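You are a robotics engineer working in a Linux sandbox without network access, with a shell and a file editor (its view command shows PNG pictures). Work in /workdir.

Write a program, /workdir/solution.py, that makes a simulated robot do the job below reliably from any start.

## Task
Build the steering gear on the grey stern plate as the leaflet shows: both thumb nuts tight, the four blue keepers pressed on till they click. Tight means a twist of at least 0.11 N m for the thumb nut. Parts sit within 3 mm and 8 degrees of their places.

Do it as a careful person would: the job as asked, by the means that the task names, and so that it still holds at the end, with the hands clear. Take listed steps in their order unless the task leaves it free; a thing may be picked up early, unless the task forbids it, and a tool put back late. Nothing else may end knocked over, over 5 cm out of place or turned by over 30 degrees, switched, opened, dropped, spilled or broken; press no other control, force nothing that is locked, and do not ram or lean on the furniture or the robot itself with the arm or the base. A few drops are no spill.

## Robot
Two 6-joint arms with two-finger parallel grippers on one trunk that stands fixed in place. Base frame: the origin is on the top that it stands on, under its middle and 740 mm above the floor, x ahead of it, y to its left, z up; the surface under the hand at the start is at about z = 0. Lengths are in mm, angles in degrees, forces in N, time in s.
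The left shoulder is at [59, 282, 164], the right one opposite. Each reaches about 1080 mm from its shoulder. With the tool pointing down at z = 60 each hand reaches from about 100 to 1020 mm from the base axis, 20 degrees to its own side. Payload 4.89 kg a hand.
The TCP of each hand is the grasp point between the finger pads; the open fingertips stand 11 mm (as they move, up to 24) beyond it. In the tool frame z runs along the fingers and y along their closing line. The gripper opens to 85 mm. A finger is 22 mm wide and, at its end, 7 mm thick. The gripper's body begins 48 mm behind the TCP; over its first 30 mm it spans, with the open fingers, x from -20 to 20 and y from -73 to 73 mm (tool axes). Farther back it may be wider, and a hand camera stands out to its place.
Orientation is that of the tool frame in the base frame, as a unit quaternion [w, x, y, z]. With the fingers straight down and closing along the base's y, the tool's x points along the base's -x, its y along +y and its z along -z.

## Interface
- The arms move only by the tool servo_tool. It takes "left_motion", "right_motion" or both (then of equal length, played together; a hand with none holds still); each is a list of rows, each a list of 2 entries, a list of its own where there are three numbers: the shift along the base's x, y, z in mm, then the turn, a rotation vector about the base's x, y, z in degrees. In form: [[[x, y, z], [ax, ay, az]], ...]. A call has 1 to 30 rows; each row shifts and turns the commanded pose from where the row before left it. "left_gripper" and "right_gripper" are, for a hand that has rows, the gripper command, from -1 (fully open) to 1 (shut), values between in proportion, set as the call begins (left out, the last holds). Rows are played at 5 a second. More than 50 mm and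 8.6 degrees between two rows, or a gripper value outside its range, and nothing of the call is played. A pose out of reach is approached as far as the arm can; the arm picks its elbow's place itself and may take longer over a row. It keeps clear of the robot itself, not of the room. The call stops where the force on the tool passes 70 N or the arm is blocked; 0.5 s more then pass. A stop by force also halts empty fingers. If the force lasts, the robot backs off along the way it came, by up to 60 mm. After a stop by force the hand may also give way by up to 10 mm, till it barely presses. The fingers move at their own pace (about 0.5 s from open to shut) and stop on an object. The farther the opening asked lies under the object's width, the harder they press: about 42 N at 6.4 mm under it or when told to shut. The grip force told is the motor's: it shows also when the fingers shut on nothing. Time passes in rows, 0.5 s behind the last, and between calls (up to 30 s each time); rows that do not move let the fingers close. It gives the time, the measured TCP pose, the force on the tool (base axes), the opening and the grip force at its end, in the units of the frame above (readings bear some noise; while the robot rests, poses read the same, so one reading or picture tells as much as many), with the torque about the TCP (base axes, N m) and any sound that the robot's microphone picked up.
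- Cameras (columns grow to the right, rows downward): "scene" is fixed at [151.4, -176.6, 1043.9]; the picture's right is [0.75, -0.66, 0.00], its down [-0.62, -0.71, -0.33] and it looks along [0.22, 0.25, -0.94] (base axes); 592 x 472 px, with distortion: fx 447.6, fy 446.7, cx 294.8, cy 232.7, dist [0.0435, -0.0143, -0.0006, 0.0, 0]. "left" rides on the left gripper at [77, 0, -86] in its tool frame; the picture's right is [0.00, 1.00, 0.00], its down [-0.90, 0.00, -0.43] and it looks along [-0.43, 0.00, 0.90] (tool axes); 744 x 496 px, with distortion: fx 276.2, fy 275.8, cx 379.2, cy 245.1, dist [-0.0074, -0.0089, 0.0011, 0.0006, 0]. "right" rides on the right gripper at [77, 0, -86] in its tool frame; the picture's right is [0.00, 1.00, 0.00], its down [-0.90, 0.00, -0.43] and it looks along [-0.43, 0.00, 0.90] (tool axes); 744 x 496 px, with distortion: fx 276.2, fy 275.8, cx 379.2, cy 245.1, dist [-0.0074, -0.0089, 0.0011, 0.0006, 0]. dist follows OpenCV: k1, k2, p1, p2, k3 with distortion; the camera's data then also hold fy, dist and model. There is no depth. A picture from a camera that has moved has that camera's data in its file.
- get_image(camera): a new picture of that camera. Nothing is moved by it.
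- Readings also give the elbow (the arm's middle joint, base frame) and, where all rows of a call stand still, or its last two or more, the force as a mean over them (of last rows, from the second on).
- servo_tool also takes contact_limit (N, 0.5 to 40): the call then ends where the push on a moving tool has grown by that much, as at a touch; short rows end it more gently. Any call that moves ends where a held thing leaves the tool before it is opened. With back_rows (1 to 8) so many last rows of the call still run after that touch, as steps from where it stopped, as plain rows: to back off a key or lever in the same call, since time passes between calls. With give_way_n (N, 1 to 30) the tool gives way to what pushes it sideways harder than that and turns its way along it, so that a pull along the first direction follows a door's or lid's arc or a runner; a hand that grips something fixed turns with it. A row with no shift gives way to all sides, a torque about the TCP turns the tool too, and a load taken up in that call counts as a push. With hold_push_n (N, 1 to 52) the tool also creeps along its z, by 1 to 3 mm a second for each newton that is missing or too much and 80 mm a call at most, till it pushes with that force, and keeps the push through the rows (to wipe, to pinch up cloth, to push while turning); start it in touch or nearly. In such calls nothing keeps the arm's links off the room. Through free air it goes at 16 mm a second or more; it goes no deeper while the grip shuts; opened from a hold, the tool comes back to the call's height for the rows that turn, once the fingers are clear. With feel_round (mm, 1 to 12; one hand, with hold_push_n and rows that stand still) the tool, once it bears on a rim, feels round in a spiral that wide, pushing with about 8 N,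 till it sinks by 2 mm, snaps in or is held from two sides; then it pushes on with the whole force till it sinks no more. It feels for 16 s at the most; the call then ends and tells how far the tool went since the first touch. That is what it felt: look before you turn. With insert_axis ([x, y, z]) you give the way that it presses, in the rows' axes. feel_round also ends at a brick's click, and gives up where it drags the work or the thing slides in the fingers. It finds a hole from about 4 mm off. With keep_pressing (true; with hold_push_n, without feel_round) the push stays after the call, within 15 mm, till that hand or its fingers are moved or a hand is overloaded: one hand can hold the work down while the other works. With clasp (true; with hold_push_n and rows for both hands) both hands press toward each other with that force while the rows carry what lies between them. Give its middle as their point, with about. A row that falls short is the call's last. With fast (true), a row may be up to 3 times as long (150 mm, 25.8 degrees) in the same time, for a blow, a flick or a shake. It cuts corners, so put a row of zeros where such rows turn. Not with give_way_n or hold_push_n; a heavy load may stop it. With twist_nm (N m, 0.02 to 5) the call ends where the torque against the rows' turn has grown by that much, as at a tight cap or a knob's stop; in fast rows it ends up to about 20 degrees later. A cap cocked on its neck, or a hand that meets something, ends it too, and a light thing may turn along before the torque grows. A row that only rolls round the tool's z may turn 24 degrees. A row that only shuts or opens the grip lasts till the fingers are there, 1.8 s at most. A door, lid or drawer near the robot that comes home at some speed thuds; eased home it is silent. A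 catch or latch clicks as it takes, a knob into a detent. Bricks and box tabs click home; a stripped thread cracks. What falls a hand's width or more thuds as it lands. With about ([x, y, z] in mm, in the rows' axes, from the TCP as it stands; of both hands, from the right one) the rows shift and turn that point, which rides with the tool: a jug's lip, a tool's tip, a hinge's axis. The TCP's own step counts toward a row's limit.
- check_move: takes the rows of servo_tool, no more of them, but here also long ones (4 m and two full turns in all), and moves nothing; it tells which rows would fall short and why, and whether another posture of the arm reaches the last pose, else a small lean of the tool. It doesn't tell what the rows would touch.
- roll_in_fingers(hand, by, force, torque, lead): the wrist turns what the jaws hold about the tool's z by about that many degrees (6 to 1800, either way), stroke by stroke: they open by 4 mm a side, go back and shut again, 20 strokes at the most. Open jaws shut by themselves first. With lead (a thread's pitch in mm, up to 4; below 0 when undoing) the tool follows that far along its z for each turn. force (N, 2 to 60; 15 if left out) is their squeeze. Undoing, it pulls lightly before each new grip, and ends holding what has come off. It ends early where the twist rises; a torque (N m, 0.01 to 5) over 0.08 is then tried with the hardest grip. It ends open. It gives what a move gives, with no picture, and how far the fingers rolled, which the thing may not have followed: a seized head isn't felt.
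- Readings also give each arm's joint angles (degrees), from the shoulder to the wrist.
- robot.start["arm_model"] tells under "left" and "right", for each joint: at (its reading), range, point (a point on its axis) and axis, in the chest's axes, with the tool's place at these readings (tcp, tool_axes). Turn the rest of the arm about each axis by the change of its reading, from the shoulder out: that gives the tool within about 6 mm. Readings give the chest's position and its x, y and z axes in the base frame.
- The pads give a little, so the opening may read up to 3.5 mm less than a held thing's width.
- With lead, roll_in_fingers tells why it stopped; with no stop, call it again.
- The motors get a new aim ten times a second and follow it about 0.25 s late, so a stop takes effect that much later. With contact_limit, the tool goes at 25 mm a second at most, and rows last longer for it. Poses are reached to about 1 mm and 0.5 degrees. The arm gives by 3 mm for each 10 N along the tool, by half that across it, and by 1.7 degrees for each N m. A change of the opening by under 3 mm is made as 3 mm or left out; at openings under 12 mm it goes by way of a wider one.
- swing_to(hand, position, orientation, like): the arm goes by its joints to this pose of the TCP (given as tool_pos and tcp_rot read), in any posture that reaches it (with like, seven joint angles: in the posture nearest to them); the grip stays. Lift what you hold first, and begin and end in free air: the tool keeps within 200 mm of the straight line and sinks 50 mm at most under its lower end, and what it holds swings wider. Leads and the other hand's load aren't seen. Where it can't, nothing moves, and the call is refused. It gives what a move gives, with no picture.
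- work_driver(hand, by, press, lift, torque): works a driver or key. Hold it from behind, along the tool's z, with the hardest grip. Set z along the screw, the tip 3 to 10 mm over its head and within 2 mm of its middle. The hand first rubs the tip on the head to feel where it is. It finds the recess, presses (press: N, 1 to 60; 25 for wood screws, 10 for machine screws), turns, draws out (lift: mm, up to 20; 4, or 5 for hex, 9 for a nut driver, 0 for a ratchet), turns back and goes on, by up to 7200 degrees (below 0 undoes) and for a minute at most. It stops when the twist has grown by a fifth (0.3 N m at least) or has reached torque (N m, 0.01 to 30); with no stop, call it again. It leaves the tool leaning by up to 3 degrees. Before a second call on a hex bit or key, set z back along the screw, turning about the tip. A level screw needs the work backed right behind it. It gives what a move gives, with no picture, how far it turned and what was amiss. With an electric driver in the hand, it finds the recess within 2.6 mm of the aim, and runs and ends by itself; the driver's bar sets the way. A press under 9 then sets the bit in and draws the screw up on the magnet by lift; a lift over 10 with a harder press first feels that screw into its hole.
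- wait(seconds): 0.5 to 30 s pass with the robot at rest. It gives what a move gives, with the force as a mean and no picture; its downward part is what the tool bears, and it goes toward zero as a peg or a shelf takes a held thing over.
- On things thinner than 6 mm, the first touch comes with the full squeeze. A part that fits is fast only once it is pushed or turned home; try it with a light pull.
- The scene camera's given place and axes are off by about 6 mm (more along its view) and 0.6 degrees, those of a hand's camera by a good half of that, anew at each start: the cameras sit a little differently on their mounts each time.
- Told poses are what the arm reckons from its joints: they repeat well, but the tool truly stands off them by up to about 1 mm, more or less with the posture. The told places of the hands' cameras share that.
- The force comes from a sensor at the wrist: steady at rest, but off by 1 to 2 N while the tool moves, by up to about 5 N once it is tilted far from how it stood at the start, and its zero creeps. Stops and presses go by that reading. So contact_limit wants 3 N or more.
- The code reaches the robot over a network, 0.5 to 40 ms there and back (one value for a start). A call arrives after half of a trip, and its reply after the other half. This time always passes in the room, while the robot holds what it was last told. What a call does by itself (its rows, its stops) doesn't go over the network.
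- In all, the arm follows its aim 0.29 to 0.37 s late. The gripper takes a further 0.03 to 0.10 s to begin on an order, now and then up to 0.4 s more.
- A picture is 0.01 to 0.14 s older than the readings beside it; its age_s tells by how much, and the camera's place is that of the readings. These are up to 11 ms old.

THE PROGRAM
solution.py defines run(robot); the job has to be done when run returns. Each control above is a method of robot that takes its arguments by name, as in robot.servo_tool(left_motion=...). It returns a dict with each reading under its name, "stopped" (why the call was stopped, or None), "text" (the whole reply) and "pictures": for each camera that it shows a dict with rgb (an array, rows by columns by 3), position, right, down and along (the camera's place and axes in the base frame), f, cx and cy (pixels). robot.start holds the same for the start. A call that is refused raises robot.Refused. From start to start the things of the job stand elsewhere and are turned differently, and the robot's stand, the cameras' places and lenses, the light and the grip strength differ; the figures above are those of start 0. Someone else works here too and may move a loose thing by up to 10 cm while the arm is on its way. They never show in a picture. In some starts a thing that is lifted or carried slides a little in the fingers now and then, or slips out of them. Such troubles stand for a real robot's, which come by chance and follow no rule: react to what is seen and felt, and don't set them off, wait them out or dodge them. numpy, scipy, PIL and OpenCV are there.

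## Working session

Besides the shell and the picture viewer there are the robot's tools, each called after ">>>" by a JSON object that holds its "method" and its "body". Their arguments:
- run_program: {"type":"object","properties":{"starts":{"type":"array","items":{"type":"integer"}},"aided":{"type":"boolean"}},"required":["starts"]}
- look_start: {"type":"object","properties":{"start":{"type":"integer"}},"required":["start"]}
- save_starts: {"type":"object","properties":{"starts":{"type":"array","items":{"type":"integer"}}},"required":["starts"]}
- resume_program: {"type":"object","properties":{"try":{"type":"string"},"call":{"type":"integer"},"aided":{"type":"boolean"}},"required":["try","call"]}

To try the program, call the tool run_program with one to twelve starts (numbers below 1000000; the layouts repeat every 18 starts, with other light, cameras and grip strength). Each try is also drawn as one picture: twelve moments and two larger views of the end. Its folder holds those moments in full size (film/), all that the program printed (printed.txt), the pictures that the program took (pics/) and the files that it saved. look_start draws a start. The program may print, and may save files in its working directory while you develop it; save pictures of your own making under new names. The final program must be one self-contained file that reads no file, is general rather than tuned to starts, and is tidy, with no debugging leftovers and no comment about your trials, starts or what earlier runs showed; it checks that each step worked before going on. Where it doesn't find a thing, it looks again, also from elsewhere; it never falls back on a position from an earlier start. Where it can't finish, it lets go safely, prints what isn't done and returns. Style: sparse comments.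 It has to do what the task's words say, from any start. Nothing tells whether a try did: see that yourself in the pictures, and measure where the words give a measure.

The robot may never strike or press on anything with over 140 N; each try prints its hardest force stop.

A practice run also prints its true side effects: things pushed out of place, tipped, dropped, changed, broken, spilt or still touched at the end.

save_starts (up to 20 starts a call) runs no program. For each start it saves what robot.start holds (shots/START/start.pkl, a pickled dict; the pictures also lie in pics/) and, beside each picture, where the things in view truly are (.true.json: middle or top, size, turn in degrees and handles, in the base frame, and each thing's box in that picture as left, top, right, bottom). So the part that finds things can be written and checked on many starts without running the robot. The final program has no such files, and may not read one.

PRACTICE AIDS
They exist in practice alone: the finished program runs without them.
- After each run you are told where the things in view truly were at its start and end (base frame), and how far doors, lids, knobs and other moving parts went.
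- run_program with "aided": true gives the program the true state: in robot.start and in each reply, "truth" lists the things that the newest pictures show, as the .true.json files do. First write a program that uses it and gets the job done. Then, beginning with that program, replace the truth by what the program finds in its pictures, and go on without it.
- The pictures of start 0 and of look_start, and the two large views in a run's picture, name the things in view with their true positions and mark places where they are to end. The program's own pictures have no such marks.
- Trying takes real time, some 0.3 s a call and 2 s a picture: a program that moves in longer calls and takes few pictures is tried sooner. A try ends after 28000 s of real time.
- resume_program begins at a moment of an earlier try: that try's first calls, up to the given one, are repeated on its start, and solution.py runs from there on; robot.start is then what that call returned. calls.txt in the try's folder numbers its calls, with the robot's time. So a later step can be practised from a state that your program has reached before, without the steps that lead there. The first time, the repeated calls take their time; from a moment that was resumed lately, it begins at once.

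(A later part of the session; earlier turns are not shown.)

View /workdir/v/a.png

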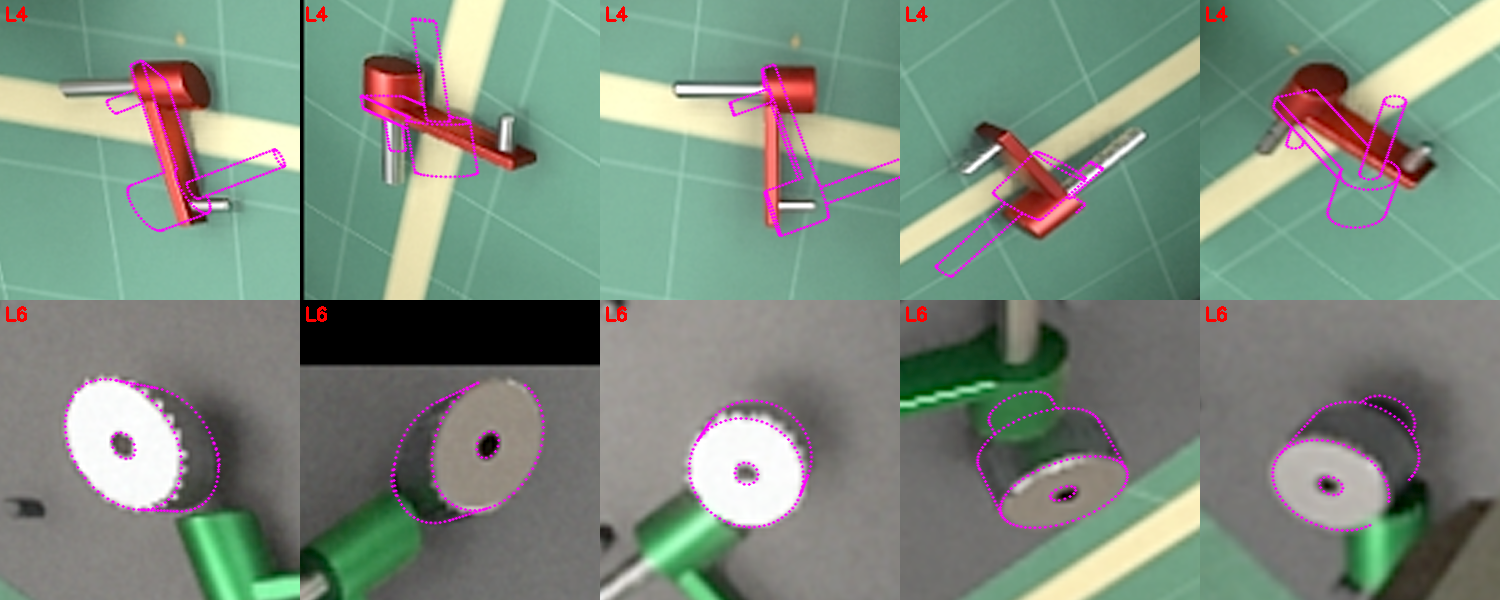

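```bash
cd /workdir; ls; wc -l src/*.py; cat build.py
```

```text
build.py
cal0.pkl
col.pkl
core.py
dev1.py
dev_fit.py
dev_rec.py
dv.py
lib0.py
m1.py
m2.py
m3.py
m4.py
mont.py
o1.txt
o2.txt
pics
plate_fit.pkl
runs
shots
solution.py
src
start0
t1.py
t2.py
t3.py
t4.py
t5.py
t6.py
t7.py
v
vz.py
   87 src/a_geom.py
  146 src/b_shape.py
   97 src/c_parts.py
  227 src/d_vision.py
  158 src/e_arm.py
  174 src/f_cell.py
  262 src/g_find.py
   78 src/h_survey.py
 1229 total
import glob,sys
s=''.join(open(f).read() for f in sorted(glob.glob('/workdir/src/*.py')))
open('/workdir/core.py','w').write(s)
for f in sys.argv[1:]: s+='\n\n'+open(f).read()
open('/workdir/solution.py','w').write(s.rstrip()+'\n')
```

```bash
cd /workdir; cat src/a_geom.py src/b_shape.py src/c_parts.py
```

```text
"""Builds the model boat's steering gear on the stern plate (lengths in mm, angles in degrees)."""
import functools
import itertools

import cv2
import numpy as np
from scipy import linalg, ndimage
from scipy.spatial.distance import cdist
from scipy.spatial.transform import Rotation

X, Y, Z = np.eye(3)
DOWN = np.diag([-1.0, 1.0, -1.0])
SIDES = ("left", "right")


class Trouble(Exception):
    """A step didn't work."""


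# ---------------------------------------------------------------- geometry

def unit(v):
    v = np.asarray(v, float)
    return v / np.linalg.norm(v, axis=-1, keepdims=True)


def spin(vector):
    """Rotation matrix of a rotation vector in radians."""
    return cv2.Rodrigues(np.asarray(vector, float))[0]


def rot(axis, degrees):
    return spin(unit(axis) * np.radians(degrees))


def rotvec(matrix):
    return Rotation.from_matrix(matrix).as_rotvec()


def between(a, b):
    """The least rotation that takes direction a to direction b."""
    axis = np.cross(a, b)
    if np.linalg.norm(axis) < 1e-9:
        return np.eye(3) if np.dot(a, b) > 0 else rot(np.cross(a, X if abs(a[0]) < 0.9 else Y), 180)
    return rot(axis, angle(a, b))


def angle(a, b):
    return np.degrees(np.arccos(np.clip(unit(a) @ unit(b), -1, 1)))


def heading(v):
    return np.degrees(np.arctan2(v[1], v[0]))


def wrap(degrees, period=360.0):
    return (degrees + period / 2) % period - period / 2


class Pose:
    def __init__(self, p=(0, 0, 0), R=None):
        self.p = np.array(p, float)
        self.R = np.eye(3) if R is None else np.array(R, float)

    def __matmul__(self, other):
        return Pose(self.p + self.R @ other.p, self.R @ other.R)

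    def __call__(self, points):
        return np.asarray(points, float) @ self.R.T + self.p

    def local(self, points):
        return (np.asarray(points, float) - self.p) @ self.R

    def inv(self):
        return Pose(-self.p @ self.R, self.R.T)

    def shifted(self, shift):
        return Pose(self.p + shift, self.R)

    def turned(self, R, about=None):
        about = self.p if about is None else np.asarray(about, float)
        return Pose(about + R @ (self.p - about), R @ self.R)

    def gap_to(self, other):
        """Distance and angle to another pose."""
        return np.linalg.norm(other.p - self.p), np.degrees(np.linalg.norm(rotvec(other.R @ self.R.T)))


# ---------------------------------------------------------------- shapes

def spaced(length, step):
    count = max(2, int(length / step + 0.37))
    return (np.arange(count) + 0.5) / count


class Shape:
    """Boxes (x0, x1, y0, y1, z0, z1, colour) and upright cylinders (x, y, radius, z0, z1, colour).

    Rings (x, y, radius, z, side) and lines (start, end, side) are further edges, such as the rims of
    holes, seen from above (side 1) or from below (-1).
    """

    def __init__(self, boxes=(), cylinders=(), rings=(), lines=(), step=1.5):
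        self.boxes = np.array([b[:6] for b in boxes], float).reshape(-1, 6)
        self.cylinders = np.array([c[:5] for c in cylinders], float).reshape(-1, 5)
        self.colours = [s[6:] for s in boxes] + [s[5:] for s in cylinders]
        self.step = step
        lines = list(lines)
        for box in self.boxes:
            for ends in itertools.combinations(itertools.product(*box.reshape(3, 2)), 2):
                if np.count_nonzero(np.subtract(*ends)) == 1:
                    lines.append((*ends, 0))
        rings = list(rings) + [(x, y, r, z, 0) for x, y, r, *ends in self.cylinders for z in ends]
        points, tangents, sides = [], [], []
        for a, b, side in lines:
            d = np.subtract(b, a)
            t = spaced(np.linalg.norm(d), step)
            points.append(a + t[:, None] * d)
            tangents.append(np.tile(unit(d), (len(t), 1)))
            sides.append(np.full(len(t), side))
        for x, y, r, z, side in rings:
            t = 2 * np.pi * spaced(max(2 * np.pi * r, 12 * min(step, 4)), step)
            points.append(np.c_[x + r * np.cos(t), y + r * np.sin(t), np.full(len(t), z)])
            tangents.append(np.c_[-np.sin(t), np.cos(t), 0 * t])
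            sides.append(np.full(len(t), side))
        points, tangents, sides = np.vstack(points), np.vstack(tangents), np.concatenate(sides)
        keep = (sides != 0) | self.creased(points, tangents)
        self.points, self.tangents, self.sides = points[keep], tangents[keep], sides[keep]
        self.low, self.high = self.points.min(0), self.points.max(0)
        self.middle = (self.low + self.high) / 2
        self.radius = np.linalg.norm(self.points - self.middle, axis=1).max()

    def balls(self):
        """A few balls (x, y, z, radius) that cover the shape."""
        cells = np.floor((self.points - self.low) / 17).astype(int)
        groups = [self.points[(cells == cell).all(1)] for cell in np.unique(cells, axis=0)]
        return np.array([(*(g.min(0) + g.max(0)) / 2, np.linalg.norm(np.ptp(g, axis=0)) / 2 + 2) for g in groups])

    def creased(self, points, tangents):
        """Which points lie on a true edge rather than on a flat face or inside."""
        first = np.where(np.abs(tangents[:, 2:]) > 0.5, X, Z)
        second = np.cross(tangents, first)
        inside = sum(self.distance(points + 0.2 * (np.cos(a) * first + np.sin(a) * second)) < 0
                     for a in np.radians(np.arange(22.5, 360, 45)))
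        return (inside != 4) & (inside < 8)

    def edges(self, eye):
        """Edge points and tangents, with the cylinders' outlines as seen from eye, and which face it."""
        points, tangents = [self.points], [self.tangents]
        for x, y, r, z0, z1 in self.cylinders:
            d = eye[:2] - (x, y)
            spread = np.arccos(min(1.0, r / max(np.hypot(*d), 1e-6)))
            z = z0 + (z1 - z0) * spaced(z1 - z0, self.step)
            for a in np.arctan2(d[1], d[0]) + np.array([-spread, spread]):
                points.append(np.c_[np.full(len(z), x + r * np.cos(a)), np.full(len(z), y + r * np.sin(a)), z])
                tangents.append(np.tile(Z, (len(z), 1)))
        points = np.vstack(points)
        facing = np.ones(len(points), bool)
        facing[:len(self.sides)] = self.sides * (eye[2] - self.points[:, 2]) >= 0
        return points, np.vstack(tangents), facing

    def spans(self, eye, rays, grow=0.0):
        """For each ray from eye and each solid: where along it the ray enters and leaves."""
        rays = np.where(np.abs(rays) < 1e-9, 1e-9, rays)
        near, far = [], []
        if len(self.boxes):
            a = (self.boxes[:, 0::2] - grow - eye) / rays[:, None]
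            b = (self.boxes[:, 1::2] + grow - eye) / rays[:, None]
            near.append(np.minimum(a, b).max(2))
            far.append(np.maximum(a, b).min(2))
        if len(self.cylinders):
            c = self.cylinders
            offset = eye[:2] - c[:, :2]
            square = (rays[:, :2] ** 2).sum(1)[:, None]
            mid = -(rays[:, :2] @ offset.T) / square
            rest = mid ** 2 - ((offset ** 2).sum(1) - (c[:, 2] + grow) ** 2) / square
            half = np.where(rest > 0, np.sqrt(np.abs(rest)), -1.0)
            a, b = (c[:, 3] - grow - eye[2]) / rays[:, 2:], (c[:, 4] + grow - eye[2]) / rays[:, 2:]
            near.append(np.maximum(mid - half, np.minimum(a, b)))
            far.append(np.minimum(mid + half, np.maximum(a, b)))
        return np.hstack(near), np.hstack(far)

    def hides(self, eye, points, grow=-0.05, slack=0.0):
        rays = points - eye
        near, far = self.spans(eye, rays, grow)
        end = 1 - slack / np.linalg.norm(rays, axis=1, keepdims=True)
        return ((near < far) & (near < end) & (far > 0)).any(1)

    def distance(self, points):
        """Signed distance from points to the shape."""
        best = np.full(len(points), np.inf)
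        if len(self.boxes):
            d = np.maximum(self.boxes[:, 0::2] - points[:, None], points[:, None] - self.boxes[:, 1::2])
            best = (np.linalg.norm(np.maximum(d, 0), axis=2) + np.minimum(d.max(2), 0)).min(1)
        if len(self.cylinders):
            c = self.cylinders
            a = np.linalg.norm(points[:, None, :2] - c[:, :2], axis=2) - c[:, 2]
            b = np.maximum(c[:, 3] - points[:, 2:], points[:, 2:] - c[:, 4])
            d = np.hypot(np.maximum(a, 0), np.maximum(b, 0)) + np.minimum(np.maximum(a, b), 0)
            best = np.minimum(best, d.min(1))
        return best


class Body:
    """A shape at a pose."""

    def __init__(self, shape, pose, name=""):
        self.shape, self.pose, self.name = shape, pose, name

    @property
    def middle(self):
        return self.pose(self.shape.middle)

    @property
    def points(self):
        return self.pose(self.shape.points)

    def distance(self, points, limit=np.inf):
        """Signed distances of points; those farther off than limit only get a lower bound."""
        local = self.pose.local(points)
        result = np.maximum(self.shape.low - local, local - self.shape.high).max(1)
        near = result < limit
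        if near.any():
            result[near] = self.shape.distance(local[near])
        return result

    def clearance(self, other, limit=15.0):
        apart = np.linalg.norm(self.middle - other.middle) - self.shape.radius - other.shape.radius
        if apart > limit:
            return limit
        return min(limit, self.distance(other.points, limit).min(), other.distance(self.points, limit).min())


# ---------------------------------------------------------------- the kit
# The plate's frame lies on the mat between the rudder tubes, with x towards the rounded end.

TUBES = ((0, 50), (0, -50))
STUDS = ((-100, -1), (-100, 81))
TUBE_TOP, STUD_TOP, ARM_LEVEL, ARM_THICK, PIN_TOP, LINK_THICK = 54.0, 64.0, 64.0, 4.5, 19.0, 4.5


def square(half, z, side):
    corners = [(-half, -half, z), (half, -half, z), (half, half, z), (-half, half, z)]
    return [(corners[i - 1], corners[i], side) for i in range(4)]


def tiller_shape(colour, length, pins):
    return Shape([(-length, 0, -5.8, 5.8, 0, ARM_THICK, colour)],
                 [(0, 0, 8, 0, 17.8, colour), (0, 0, 2.9, -32.7, 0, "steel")]
                 + [(-x, 0, 2.2, ARM_THICK, 18.6, "steel") for x in pins], step=1.2)


def link_shape(colour, half):
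    return Shape([(-half, half, -4.5, 4.5, 0, 4.3, colour)], [(x, 0, 7, 0, 4.3, colour) for x in (-half, half)],
                 [(x, 0, 2.8, z, side) for x in (-half, half) for z, side in ((4.3, 1), (0, -1))], step=1.2)


PLATE = Shape(
    [(-129.8, -20, -99.7, 99.7, 0, 12), (-20, 34.6, -45, 45, 0, 12),
     (-118.5, -115.4, 6.5, 73.5, 12, 27.2), (-84.6, -81.5, 6.5, 73.5, 12, 27.2),
     (-118.5, -81.5, 6.5, 9.6, 12, 27.2), (-118.5, -81.5, 70.4, 73.5, 12, 27.2)],
    [(-20, y, 54.6, 0, 12) for y in (-45, 45)] + [(*at, 10.85, 12, 53.7) for at in TUBES]
    + [(*at, 5.95, 12, 48) for at in STUDS] + [(*at, 2, 48, 63.5) for at in STUDS],
    [(*at, 6.15, 53, 1) for at in TUBES]
    + [(*at, 2.9, 12.8, 1) for at in ((25, 0), (-45, 90), (-45, -90), (-120, -90))], step=2.5)

STANDS = Shape(
    [(-125, 55, 135, 225, 0, 3.8), (-125, 55, -235, -138, 0, 3.8)],
    [(35, 180, 7, 3.8, 37.7), (35, -165, 7, 3.8, 37.7), (-105, 155, 2.4, 3.8, 12.5), (-105, 205, 1.7, 3.8, 9.5),
     (-105, -160, 1.7, 3.8, 9.5), (-105, -215, 2.4, 3.8, 12.5)], step=3)
RACK = Shape([(66, 150, 26, 34, 0, 11.9), (66, 150, -34, -26, 0, 11.9), (103, 113, -26, 26, 0, 3.8)], step=2)

# The leaflet's frame lies on the middle of its foot edge, with x up its face and z out of it.
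LEAFLET_SLOPE, LEAFLET_FOOT = 60.2, 5.0
LEAFLET_FACE = Shape([(0, 298, -210, 210, -2, 0)],
                     lines=[((7, -202, 0), (7, 202, 0), 1)] + [((7, y, 0), (260, y, 0), 1) for y in (-202, 202)], step=8)
LEAFLET = Shape([(-2, 300, -212, 212, -180, 1.5)], step=8)

SHAPES = {
    "servo": Shape([(-14.6, 14.6, -29.9, 29.9, 0, 46.3, "dark"), (-11, 11, -48, 48, 36, 39.1, "dark"),
                    (-3, 3, -17, -11, 52, 63.5, "brass")], [(0, -14, 10, 46.3, 51.7, "dark")],
                   [(0, y, 3, z, side) for y in (-41, 41) for z, side in ((39.1, 1), (36, -1))]),
    "nut": Shape([], [(0, 0, 5.8, 0, 9.5, "steel"), (0, 0, 11, 9.5, 22, "steel")],
                 [(0, 0, 2.2, 22, 1), (0, 0, 2.2, 0, -1)], step=1),
    "bush": Shape([], [(0, 0, 5.9, 0.3, 18.4, "brass"), (0, 0, 9.5, 18.4, 27.7, "brass")],
                  [(0, 0, 3.2, 27.2, 1), (0, 0, 3.2, 0.3, -1)], step=1),
    "red tiller": tiller_shape("red", 47, (40,)),
    "green tiller": tiller_shape("green", 77, (40, 70)),
    "horn": Shape([(-8.05, 8.05, -8.05, 8.05, 0, 14, "white"), (8, 37, -6, 6, 0, ARM_THICK, "white")],
                  [(30, 0, 2.35, ARM_THICK, 19, "steel")], lines=square(3.15, 14, 1) + square(3.15, 0, -1), step=1),
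    "tie bar": link_shape("yellow", 50),
    "drag link": link_shape("orange", 38),
    "keeper": Shape([], [(0, 0, 6.85, 0.2, 12.7, "blue")], [(0, 0, 2.8, 0.2, -1)], step=1),
}
KIT = {"drag link": 1, "tie bar": 1, "red tiller": 1, "green tiller": 1, "servo": 1, "bush": 2, "keeper": 4, "horn": 1, "nut": 2}
ROUND, LINKS, TILLERS = ("nut", "bush", "keeper"), ("tie bar", "drag link"), ("red tiller", "green tiller")


# ---------------------------------------------------------------- the gripper

CAMERA_CASE = Shape([(38, 100, -14, 14, -126, -100), (66, 96, -14, 14, -100, -84)], step=7)


def tip_reach(gap):
    """How far the fingertips stand beyond the TCP at an opening."""
    return np.sqrt(57.15 ** 2 - (gap / 2 - 5) ** 2) - 32.9


@functools.lru_cache(maxsize=None)
def gripper_shapes(gap):
    """The fingers, the rest of the hand, and its camera."""
    def both(half_width, inner, outer, z0, z1):
        return [(-half_width, half_width, inner, outer, z0, z1), (-half_width, half_width, -outer, -inner, z0, z1)]

    h, tip = gap / 2, tip_reach(gap)
    fingers = Shape(both(11, h, h + 7.5, tip - 38, tip) + both(8, h + 7.5, h + 13.5, tip - 38, tip - 6), step=2)
    links = []
    for share in (0.25, 0.5, 0.75, 1.0):
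        z0, z1 = tip - 37 - (tip + 55) * share, tip - 37 - (tip + 55) * (share - 0.25)
        inner = max(0.0, h * (1.25 - 1.6 * share))
        links += both(14 if share < 0.3 else 20, inner, max(h + 33, min(66, h + 33 + 55 * share)), z0, z1)
    hand = Shape(links + [(-20, 20, -40, 40, -104, -48), (-55, -34, -19, 19, -121, -82)], [(0, 0, 38, -200, -103)],
                 step=7)
    return fingers, hand, CAMERA_CASE


def gripper_at(pose, gap):
    return [Body(shape, pose, "gripper") for shape in gripper_shapes(round(gap * 2) / 2)]
```

```bash
cd /workdir; cat src/d_vision.py src/e_arm.py
```

```text
# ---------------------------------------------------------------- pictures and edge fitting

def nudge(step):
    return Pose(step[:3], spin(step[3:]))


def spreads(*values):
    """Information matrix for spreads of three shifts (mm) and three turns (degrees)."""
    values = np.array(values, float)
    values[3:] = np.radians(values[3:])
    return np.diag(values ** -2)


def spreads_in(frame, *values):
    axes = np.kron(np.eye(2), frame)
    return axes @ spreads(*values) @ axes.T


ARM_SCATTER = spreads(0.4, 0.4, 0.4, 0.1, 0.1, 0.1)
MOUNT_SCATTER = spreads(3, 3, 5, 0.4, 0.4, 0.4)


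def in_sight(eye, points, bodies, balls):
    """Which points neither the bodies nor the balls hide from the eye."""
    lengths = np.linalg.norm(points - eye, axis=1, keepdims=True)
    rays = (points - eye) / lengths

    def through(centres, radii):
        along = np.clip(rays @ (centres - eye).T, 0, lengths)
        return ((centres - eye) ** 2).sum(1) - 2 * along * (rays @ (centres - eye).T) + along ** 2 < radii ** 2

    seen = ~through(balls[:, :3], balls[:, 3]).any(1)
    bodies = list(bodies)
    if bodies:
        near = through(np.array([b.middle for b in bodies]), np.array([b.shape.radius + 1 for b in bodies]))
        for body, test in zip(bodies, near.T):
            test = test & seen
            if test.any():
                grow, slack = (0.6, 0.3) if body.name == "gripper" else (-0.1, 0.6)
                seen[test] = ~body.shape.hides(body.pose.local(eye), body.pose.local(points[test]), grow, slack)
    return seen


class Mount:
    """How a hand's camera truly sits, how it shows the plate's grey, and how far its arm's reckoning is off."""

    def __init__(self):
        self.error = np.zeros(6)
        self.bias = np.zeros(3)
        self.grey = np.full(3, 170.0, np.float32)


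class View:
    """A picture with its camera; blockers and balls are the robot's own parts that may show in it."""

    def __init__(self, picture, mount, blockers=(), balls=()):
        u, _, vt = np.linalg.svd(np.array([picture["right"], picture["down"], picture["along"]], float).T)
        self.told = Pose(picture["position"], u @ vt)
        self.mount, self.own = mount, np.zeros(6)
        self.blockers, self.balls = list(blockers), np.reshape(balls, (-1, 4))
        self.focus = np.array([picture["f"], picture.get("fy", picture["f"])], float)
        self.centre = np.array([picture["cx"], picture["cy"]], float)
        self.dist = np.array(picture.get("dist", np.zeros(5)), float)
        self.rgb = np.asarray(picture["rgb"], np.uint8)
        self.size = np.array(self.rgb.shape[1::-1])
        smooth = self.smooth()
        self.noise = max(0.8, float(np.median(np.linalg.norm(smooth[::3, 1:] - smooth[::3, :-1], axis=2))))

    @functools.lru_cache(maxsize=30)
    def smooth(self):
        return cv2.GaussianBlur(self.rgb.astype(np.float32), (0, 0), 0.6)

    @property
    def pose(self):
        return (self.told @ nudge(self.mount.error + self.own)).shifted(self.mount.bias)

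    def pixels(self, local):
        depth = np.maximum(local[..., 2], 1.0)
        x, y = local[..., 0] / depth, local[..., 1] / depth
        k1, k2, p1, p2, k3 = self.dist
        r = np.minimum(x * x + y * y, 3.0)
        grow = 1 + r * (k1 + r * (k2 + r * k3))
        bent = np.stack([x * grow + 2 * p1 * x * y + p2 * (r + 2 * x * x),
                         y * grow + p1 * (r + 2 * y * y) + 2 * p2 * x * y], -1)
        return bent * self.focus + self.centre

    def project(self, points):
        return self.pixels(self.pose.local(points))

    def rays(self, pixels):
        matrix = np.array([[self.focus[0], 0, self.centre[0]], [0, self.focus[1], self.centre[1]], [0, 0, 1]])
        flat = cv2.undistortPoints(np.asarray(pixels, float).reshape(-1, 1, 2), matrix, self.dist)[:, 0]
        return unit(np.c_[flat, np.ones(len(flat))] @ self.pose.R.T)

    def on_level(self, pixels, z):
        rays, eye = self.rays(pixels), self.pose.p
        return eye + rays * ((z - eye[2]) / np.minimum(rays[:, 2:], -1e-3))

    def scale(self, point):
        """Pixels to the millimetre at a point."""
        return self.focus[0] / max(self.pose.local(point)[2], 1.0)

    def shows(self, points, others=(), border=4):
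        """Which points lie in the picture, unhidden by the robot and by the other bodies."""
        points = np.reshape(points, (-1, 3))
        pose = self.pose
        local = pose.local(points)
        uv = self.pixels(local)
        seen = (local[:, 2] > 20) & (uv > border).all(1) & (uv < self.size - 1 - border).all(1)
        seen[seen] = in_sight(pose.p, points[seen], itertools.chain(self.blockers, others), self.balls)
        return seen

    def depths(self, bodies, step=3):
        """For every few pixels: how far off and how high the first known thing is, and which (-1 table, -2 robot)."""
        grid = np.stack(np.meshgrid(*[np.arange(step // 2, n + step // 2, step) for n in self.size]), -1)
        rays, eye = self.rays(grid), self.pose.p
        depth, which = eye[2] / np.maximum(-rays[:, 2], 1e-3), np.full(len(rays), -1)
        for i, body in list(enumerate(bodies)) + [(-2, body) for body in self.blockers]:
            to = body.middle - eye
            along = np.maximum(rays @ to, 0)
            test = np.flatnonzero(to @ to - along ** 2 < (body.shape.radius + 3) ** 2)
            near, far = body.shape.spans(body.pose.local(eye), rays[test] @ body.pose.R, 1.5)
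            hit = np.where((near < far) & (far > 0), near, np.inf).min(1)
            first = hit < depth[test]
            depth[test[first]], which[test[first]] = hit[first], i
        for *centre, radius in self.balls:
            to = centre - eye
            hit = (rays @ to > 0) & (to @ to - (rays @ to) ** 2 < (radius + 8) ** 2)
            depth[hit], which[hit] = 0, -2
        return [values.reshape(grid.shape[:2]) for values in (depth, eye[2] + depth * rays[:, 2], which)]

    def outline(self, body, others=()):
        """A body's visible edge points, their pixels and their normals in the picture."""
        eye = body.pose.local(self.pose.p)
        points, tangents, seen = body.shape.edges(eye)
        seen[seen] = ~body.shape.hides(eye, points[seen])
        points, tangents = body.pose(points[seen]), tangents[seen] @ body.pose.R.T
        seen = self.shows(points, others) & (np.abs((unit(points - self.pose.p) * tangents).sum(1)) < 0.97)
        points, tangents = points[seen], tangents[seen]
        uv = self.project(points)
        along = self.project(points + 0.05 * tangents) - uv
        return points, uv, unit(along[:, ::-1] * (1, -1))

    def edges_near(self, image, uv, normals, reach):
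        """Offsets and strengths (0 to 1) of the edges that cross each point's normal."""
        steps = np.arange(-reach - 1, reach + 1.01, 0.5)
        profile = 0
        for side in (-1, 0, 1):
            at = (uv + side * normals[:, ::-1] * (1, -1))[:, None] + steps[:, None] * normals[:, None]
            at = at.astype(np.float32)
            profile = profile + cv2.remap(image, at[..., 0], at[..., 1], cv2.INTER_CUBIC,
                                          borderMode=cv2.BORDER_REPLICATE) / 3
        slope = np.linalg.norm(profile[:, 2:] - profile[:, :-2], axis=2)
        before, peak, after = slope[:, :-2], slope[:, 1:-1], slope[:, 2:]
        offsets = steps[2:-2] + 0.25 * (before - after) / np.minimum(before - 2 * peak + after, -1e-6)
        strength = np.maximum(peak / self.noise - 1.5, 0)
        is_peak = (peak >= before) & (peak > after)
        return np.where(is_peak, offsets, 0), np.where(is_peak, strength / (strength + 4), 0)


def fit(views, loose, fixed=(), others=(), reach=6.0, mounts=False, cameras=True):
    """Moves bodies, and the cameras a little, till the bodies' edges lie on edges in the pictures.

    loose pairs each body that may move with the information matrix of its present pose. Fixed bodies
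    steady the cameras; others only hide things. With mounts, the cameras' mounts are found too.
    """
    bodies = [body for body, _ in loose] + list(fixed)
    starts = [(body.middle, body.pose.R) for body, _ in loose]
    shared = list({id(view.mount): view.mount for view in views}.values()) if mounts else []
    first_view = len(loose) + len(shared)
    prior = linalg.block_diag(*[info for _, info in loose], *[MOUNT_SCATTER] * len(shared),
                              *[ARM_SCATTER * (1 if cameras else 1e4)] * len(views))
    images = [view.smooth() for view in views]
    for span in np.geomspace(reach, 2.0, max(2, round(1.5 + 1.6 * np.log(reach / 2)))):
        slopes, offsets, strengths = [], [], []
        for (i, view), (j, body) in itertools.product(enumerate(views), enumerate(bodies)):
            points, uv, normals = view.outline(body, [b for b in itertools.chain(bodies, others) if b is not body])
            if len(points) < 3:
                continue
            pose = view.pose
            local = pose.local(points)
            pull = np.c_[normals, -(normals * local[:, :2]).sum(1) / local[:, 2]] * view.focus[0] / local[:, 2:]
            slope = np.zeros((len(points), len(prior) // 6, 6))
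            slope[:, first_view + i] = -np.c_[pull, np.cross(local, pull)]
            if mounts:
                slope[:, len(loose) + shared.index(view.mount)] = slope[:, first_view + i]
            if j < len(loose):
                pull = pull @ pose.R.T
                slope[:, j] = np.c_[pull, np.cross(points - body.middle, pull)]
            found = view.edges_near(images[i], uv, normals, span)
            slopes.append(slope.reshape(len(points), -1))
            offsets.append(found[0])
            strengths.append(found[1])
        if not slopes:
            return
        slope, offsets, strengths = np.vstack(slopes), np.vstack(offsets), np.vstack(strengths) ** 2
        moved = np.concatenate([np.r_[body.middle - p, rotvec(body.pose.R @ R.T)]
                                for (body, _), (p, R) in zip(loose, starts)]
                               + [mount.error for mount in shared] + [view.own * cameras for view in views])
        step = np.zeros(len(prior))
        for width in np.geomspace(span / 2, max(span / 4.5, 0.55), 5):
            near = strengths * np.exp(-0.5 * ((offsets - (slope @ step)[:, None]) / width) ** 2)
            total = near.sum(1) + 1e-9
            weight = total / (total + 0.15) / (0.6 + 0.5 * width ** 2)
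            aim = (near * offsets).sum(1) / total
            step = np.linalg.solve(slope.T @ (slope * weight[:, None]) + prior, slope.T @ (weight * aim) - prior @ moved)
        step = step.reshape(-1, 6)
        for (body, _), move in zip(loose, step):
            body.pose = body.pose.turned(spin(move[3:]), body.middle).shifted(move[:3])
        for mount, move in zip(shared, step[len(loose):]):
            mount.error += move
        for view, move in zip(views, step[first_view:]):
            view.own += move * cameras


def agreement(views, body, others=(), slack=0.8):
    """How well a body's edges show in the pictures (0 to 1), and how many edge points were in view."""
    scores = [np.zeros(0)]
    for view in views:
        _, uv, normals = view.outline(body, [b for b in others if b is not body])
        if len(uv):
            offsets, strengths = view.edges_near(view.smooth(), uv, normals, 2.5)
            scores.append((np.minimum(1, 2 * strengths) * np.exp(-0.5 * (offsets / slack) ** 2)).max(1))
    scores = np.concatenate(scores)
    return (scores.mean() if len(scores) else 0.0), len(scores)


# ---------------------------------------------------------------- arms

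UPPER_ARM, FOREARM, WRIST_OFFSET, WRIST_LINK, TOOL_LENGTH = 425.0, 392.2, 133.3, 99.7, 242.0
CAMERA = Pose((77, 0, -86), np.array([[0, 1, 0], [-0.903, 0, -0.43], [-0.43, 0, 0.903]]).T)
STILL = [[0, 0, 0], [0, 0, 0]]


def upright(yaw):
    return rot(Z, yaw) @ DOWN


class Arm:
    """One arm: its kinematics, its commanded and measured pose, and its plain moves."""

    def __init__(self, robot, side):
        self.robot, self.side = robot, side
        model = robot.start["arm_model"][side]
        self.base = np.add(model["point"][0], robot.start["chest position"])
        self.limits = np.delete(np.array(model["range"], float), 2, 0) + (4, -4)
        self.limits[4] = (18, 162)
        self.mirror = np.diag([1.0, 1.0 if side == "left" else -1.0, 1.0])
        self.mount = Mount()
        self.held, self.grasp = None, None
        self.read(robot.start)
        self.aim = self.at
        self.opening = self.gap

    def read(self, reply):
        side = self.side
        w, x, y, z = reply[side + "_tcp_rot"]
        self.at = Pose(reply[side + "_tool_pos"] + self.mount.bias, Rotation.from_quat([x, y, z, w]).as_matrix())
        self.force = np.array(reply[side + "_force"], float)
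        self.torque = np.array(reply[side + "_torque"], float)
        self.gap = float(reply[side + "_finger_gap"])
        self.squeeze = float(reply[side + "_grip_force"])
        self.text = reply["text"]
        if self.held:
            self.held.pose = self.at @ self.grasp
        return reply

    def joints(self, pose, strict=True):
        """Joint angles for a tool pose with the elbow up, or None; if strict, well inside their limits."""
        R = self.mirror @ pose.R @ self.mirror
        wrist = self.mirror @ (pose.p - self.base) - TOOL_LENGTH * R[:, 2]
        out = np.hypot(*wrist[:2])
        if out < WRIST_OFFSET + (40 if strict else 20):
            return None
        q1 = -heading(wrist) - np.degrees(np.arcsin(WRIST_OFFSET / out))
        back = rot(Z, q1)
        wrist, R = back @ wrist, back @ R
        q5 = 90 + np.degrees(np.arcsin(np.clip(R[1, 2], -1, 1)))
        pitch = np.arctan2(-R[0, 2], -R[2, 2])
        x, z = wrist[0] - WRIST_LINK * np.cos(pitch), wrist[2] + WRIST_LINK * np.sin(pitch)
        bend = (x * x + z * z - UPPER_ARM ** 2 - FOREARM ** 2) / (2 * UPPER_ARM * FOREARM)
        if abs(bend) > (0.95 if strict else 0.99):
            return None
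        q3 = np.arccos(bend)
        q2 = np.arctan2(x, z) - np.arctan2(FOREARM * np.sin(q3), UPPER_ARM + FOREARM * bend)
        q6 = heading((rot(X, 90 - q5) @ spin(-Y * pitch) @ R @ DOWN)[:, 0])
        q = np.array([wrap(q1), *np.degrees([q2, q3, q2 + q3 - pitch]), q5, q6])
        slack = -2.0 if strict else 3.5
        return q if ((q > self.limits[:, 0] - slack) & (q < self.limits[:, 1] + slack)).all() else None

    def forward(self, q):
        """The tool pose at joint angles, and balls (x, y, z, radius) that cover the arm's links."""
        a, b, pitch = np.radians([q[1], q[1] + q[2], q[1] + q[2] - q[3]])
        elbow = UPPER_ARM * np.array([np.sin(a), 0, np.cos(a)])
        first = elbow + FOREARM * np.array([np.sin(b), 0, np.cos(b)])
        second = first - Y * WRIST_OFFSET
        link = np.array([np.cos(pitch), 0, -np.sin(pitch)])
        third = second + WRIST_LINK * link
        R = spin(Y * pitch) @ rot(X, q[4] - 90) @ rot(Z, q[5]) @ DOWN
        tool = R[:, 2]
        rods = ((-Z * 120, Z * 20, 64, 3), (-Y * 60, -Y * 150, 62, 2), (-Y * 138, elbow - Y * 138, 50, 8),
                (elbow - Y * 150, elbow, 62, 3), (elbow, first, 44, 8), (first + Y * 25, second, 44, 4),
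                (second - 25 * link, third, 44, 3), (third - 25 * tool, third + 130 * tool, 42, 5))
        turn = self.mirror @ rot(Z, -q[0])
        balls = np.vstack([np.c_[np.linspace(start, end, count) @ turn.T + self.base, np.full(count, radius)]
                           for start, end, radius, count in rods])
        return Pose(turn @ (third + TOOL_LENGTH * tool) + self.base, turn @ R @ self.mirror), balls

    def rows(self, poses, step=48.0, turn=8.3, start=None):
        rows, last = [], start or self.aim
        for pose in poses:
            shift, swing = pose.p - last.p, np.degrees(rotvec(pose.R @ last.R.T))
            count = int(max(1, np.ceil(np.linalg.norm(shift) / step), np.ceil(np.linalg.norm(swing) / turn)))
            rows += [[(shift / count).tolist(), (swing / count).tolist()]] * count
            last = pose
        return rows

    def allowed(self, poses):
        """Whether the robot itself would let the tool pass through these poses."""
        poses = [poses[i] for i in np.unique(np.linspace(0, len(poses) - 1, 26).round().astype(int))]
        try:
            reply = self.robot.check_move(**{self.side + "_motion": self.rows(poses, 2000, 170)})
        except self.robot.Refused:
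            return False
        return "fall short" not in reply["text"]

    def play(self, rows, gap=None, **options):
        """Plays rows, keeping track of the commanded pose; tells why they were stopped, if they were."""
        if gap is not None:
            self.opening = gap
            options[self.side + "_gripper"] = float(np.clip(1 - gap / 42.6, -1, 1))
        for i in range(0, len(rows), 30):
            part = rows[i:i + 30]
            stopped = self.read(self.robot.servo_tool(**{self.side + "_motion": part}, **options))["stopped"]
            if stopped:
                line = np.sum([row[0] for row in part], axis=0)
                rest = self.at.p - self.aim.p
                if "row's line" in stopped and line.any() and np.linalg.norm(np.cross(rest, unit(line))) < 2:
                    turning = np.any([row[1] for row in part]) and self.aim.gap_to(self.at)[1] > 0.5
                    self.aim = Pose(self.aim.p + unit(line) * (rest @ unit(line)), self.at.R if turning else self.aim.R)
                else:
                    self.aim = self.at
                return stopped
            for shift, swing in part:
                self.aim = self.aim.turned(spin(np.radians(swing))).shifted(shift)
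        return None

    def move(self, *poses, step=48.0, turn=8.3, gap=None, **options):
        return self.play(self.rows(poses, step, turn), gap, **options)

    def glide(self, *poses, **options):
        """A move through free air that has to arrive."""
        stopped = self.move(*poses, **options)
        off, askew = self.aim.gap_to(self.at)
        if not stopped and (off > 1.5 or askew > 1):
            self.rest()
            off, askew = self.aim.gap_to(self.at)
        if stopped or off > 3 or askew > 2:
            self.aim = self.at
            raise Trouble(f"the {self.side} arm didn't arrive: {stopped}")
        blend = spin(0.25 * rotvec(self.at.R @ self.aim.R.T))
        self.aim = self.aim.turned(blend).shifted(0.25 * (self.at.p - self.aim.p))

    def rest(self, seconds=0.5):
        return self.read(self.robot.wait(seconds=seconds))

    def grip(self, gap):
        self.play([STILL], gap)

    def bodies(self):
        return gripper_at(self.at, self.gap)

    def balls(self, q, gap=None):
        """Balls that cover the arm's links, its hand and what that holds."""
        pose, links = self.forward(q)
        h = (self.opening if gap is None else gap) / 2
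        tip = tip_reach(2 * h)
        hand = [(0, side * y, z, r) for side in (1, -1)
                for y, z, r in ((h + 4, tip - 7, 15), (h + 9, tip - 29, 17), (h + 15, tip - 55, 25), (42, -80, 32))]
        hand += [(0, 0, -66, 29), (80, 0, -105, 29), (50, 0, -113, 23), (-43, 0, -101, 30)]
        if self.held:
            hand += [(*self.grasp(ball[:3]), ball[3]) for ball in self.held.shape.balls]
        hand = np.array(hand)
        return np.vstack([links, np.c_[pose(hand[:, :3]), hand[:, 3]]])
```

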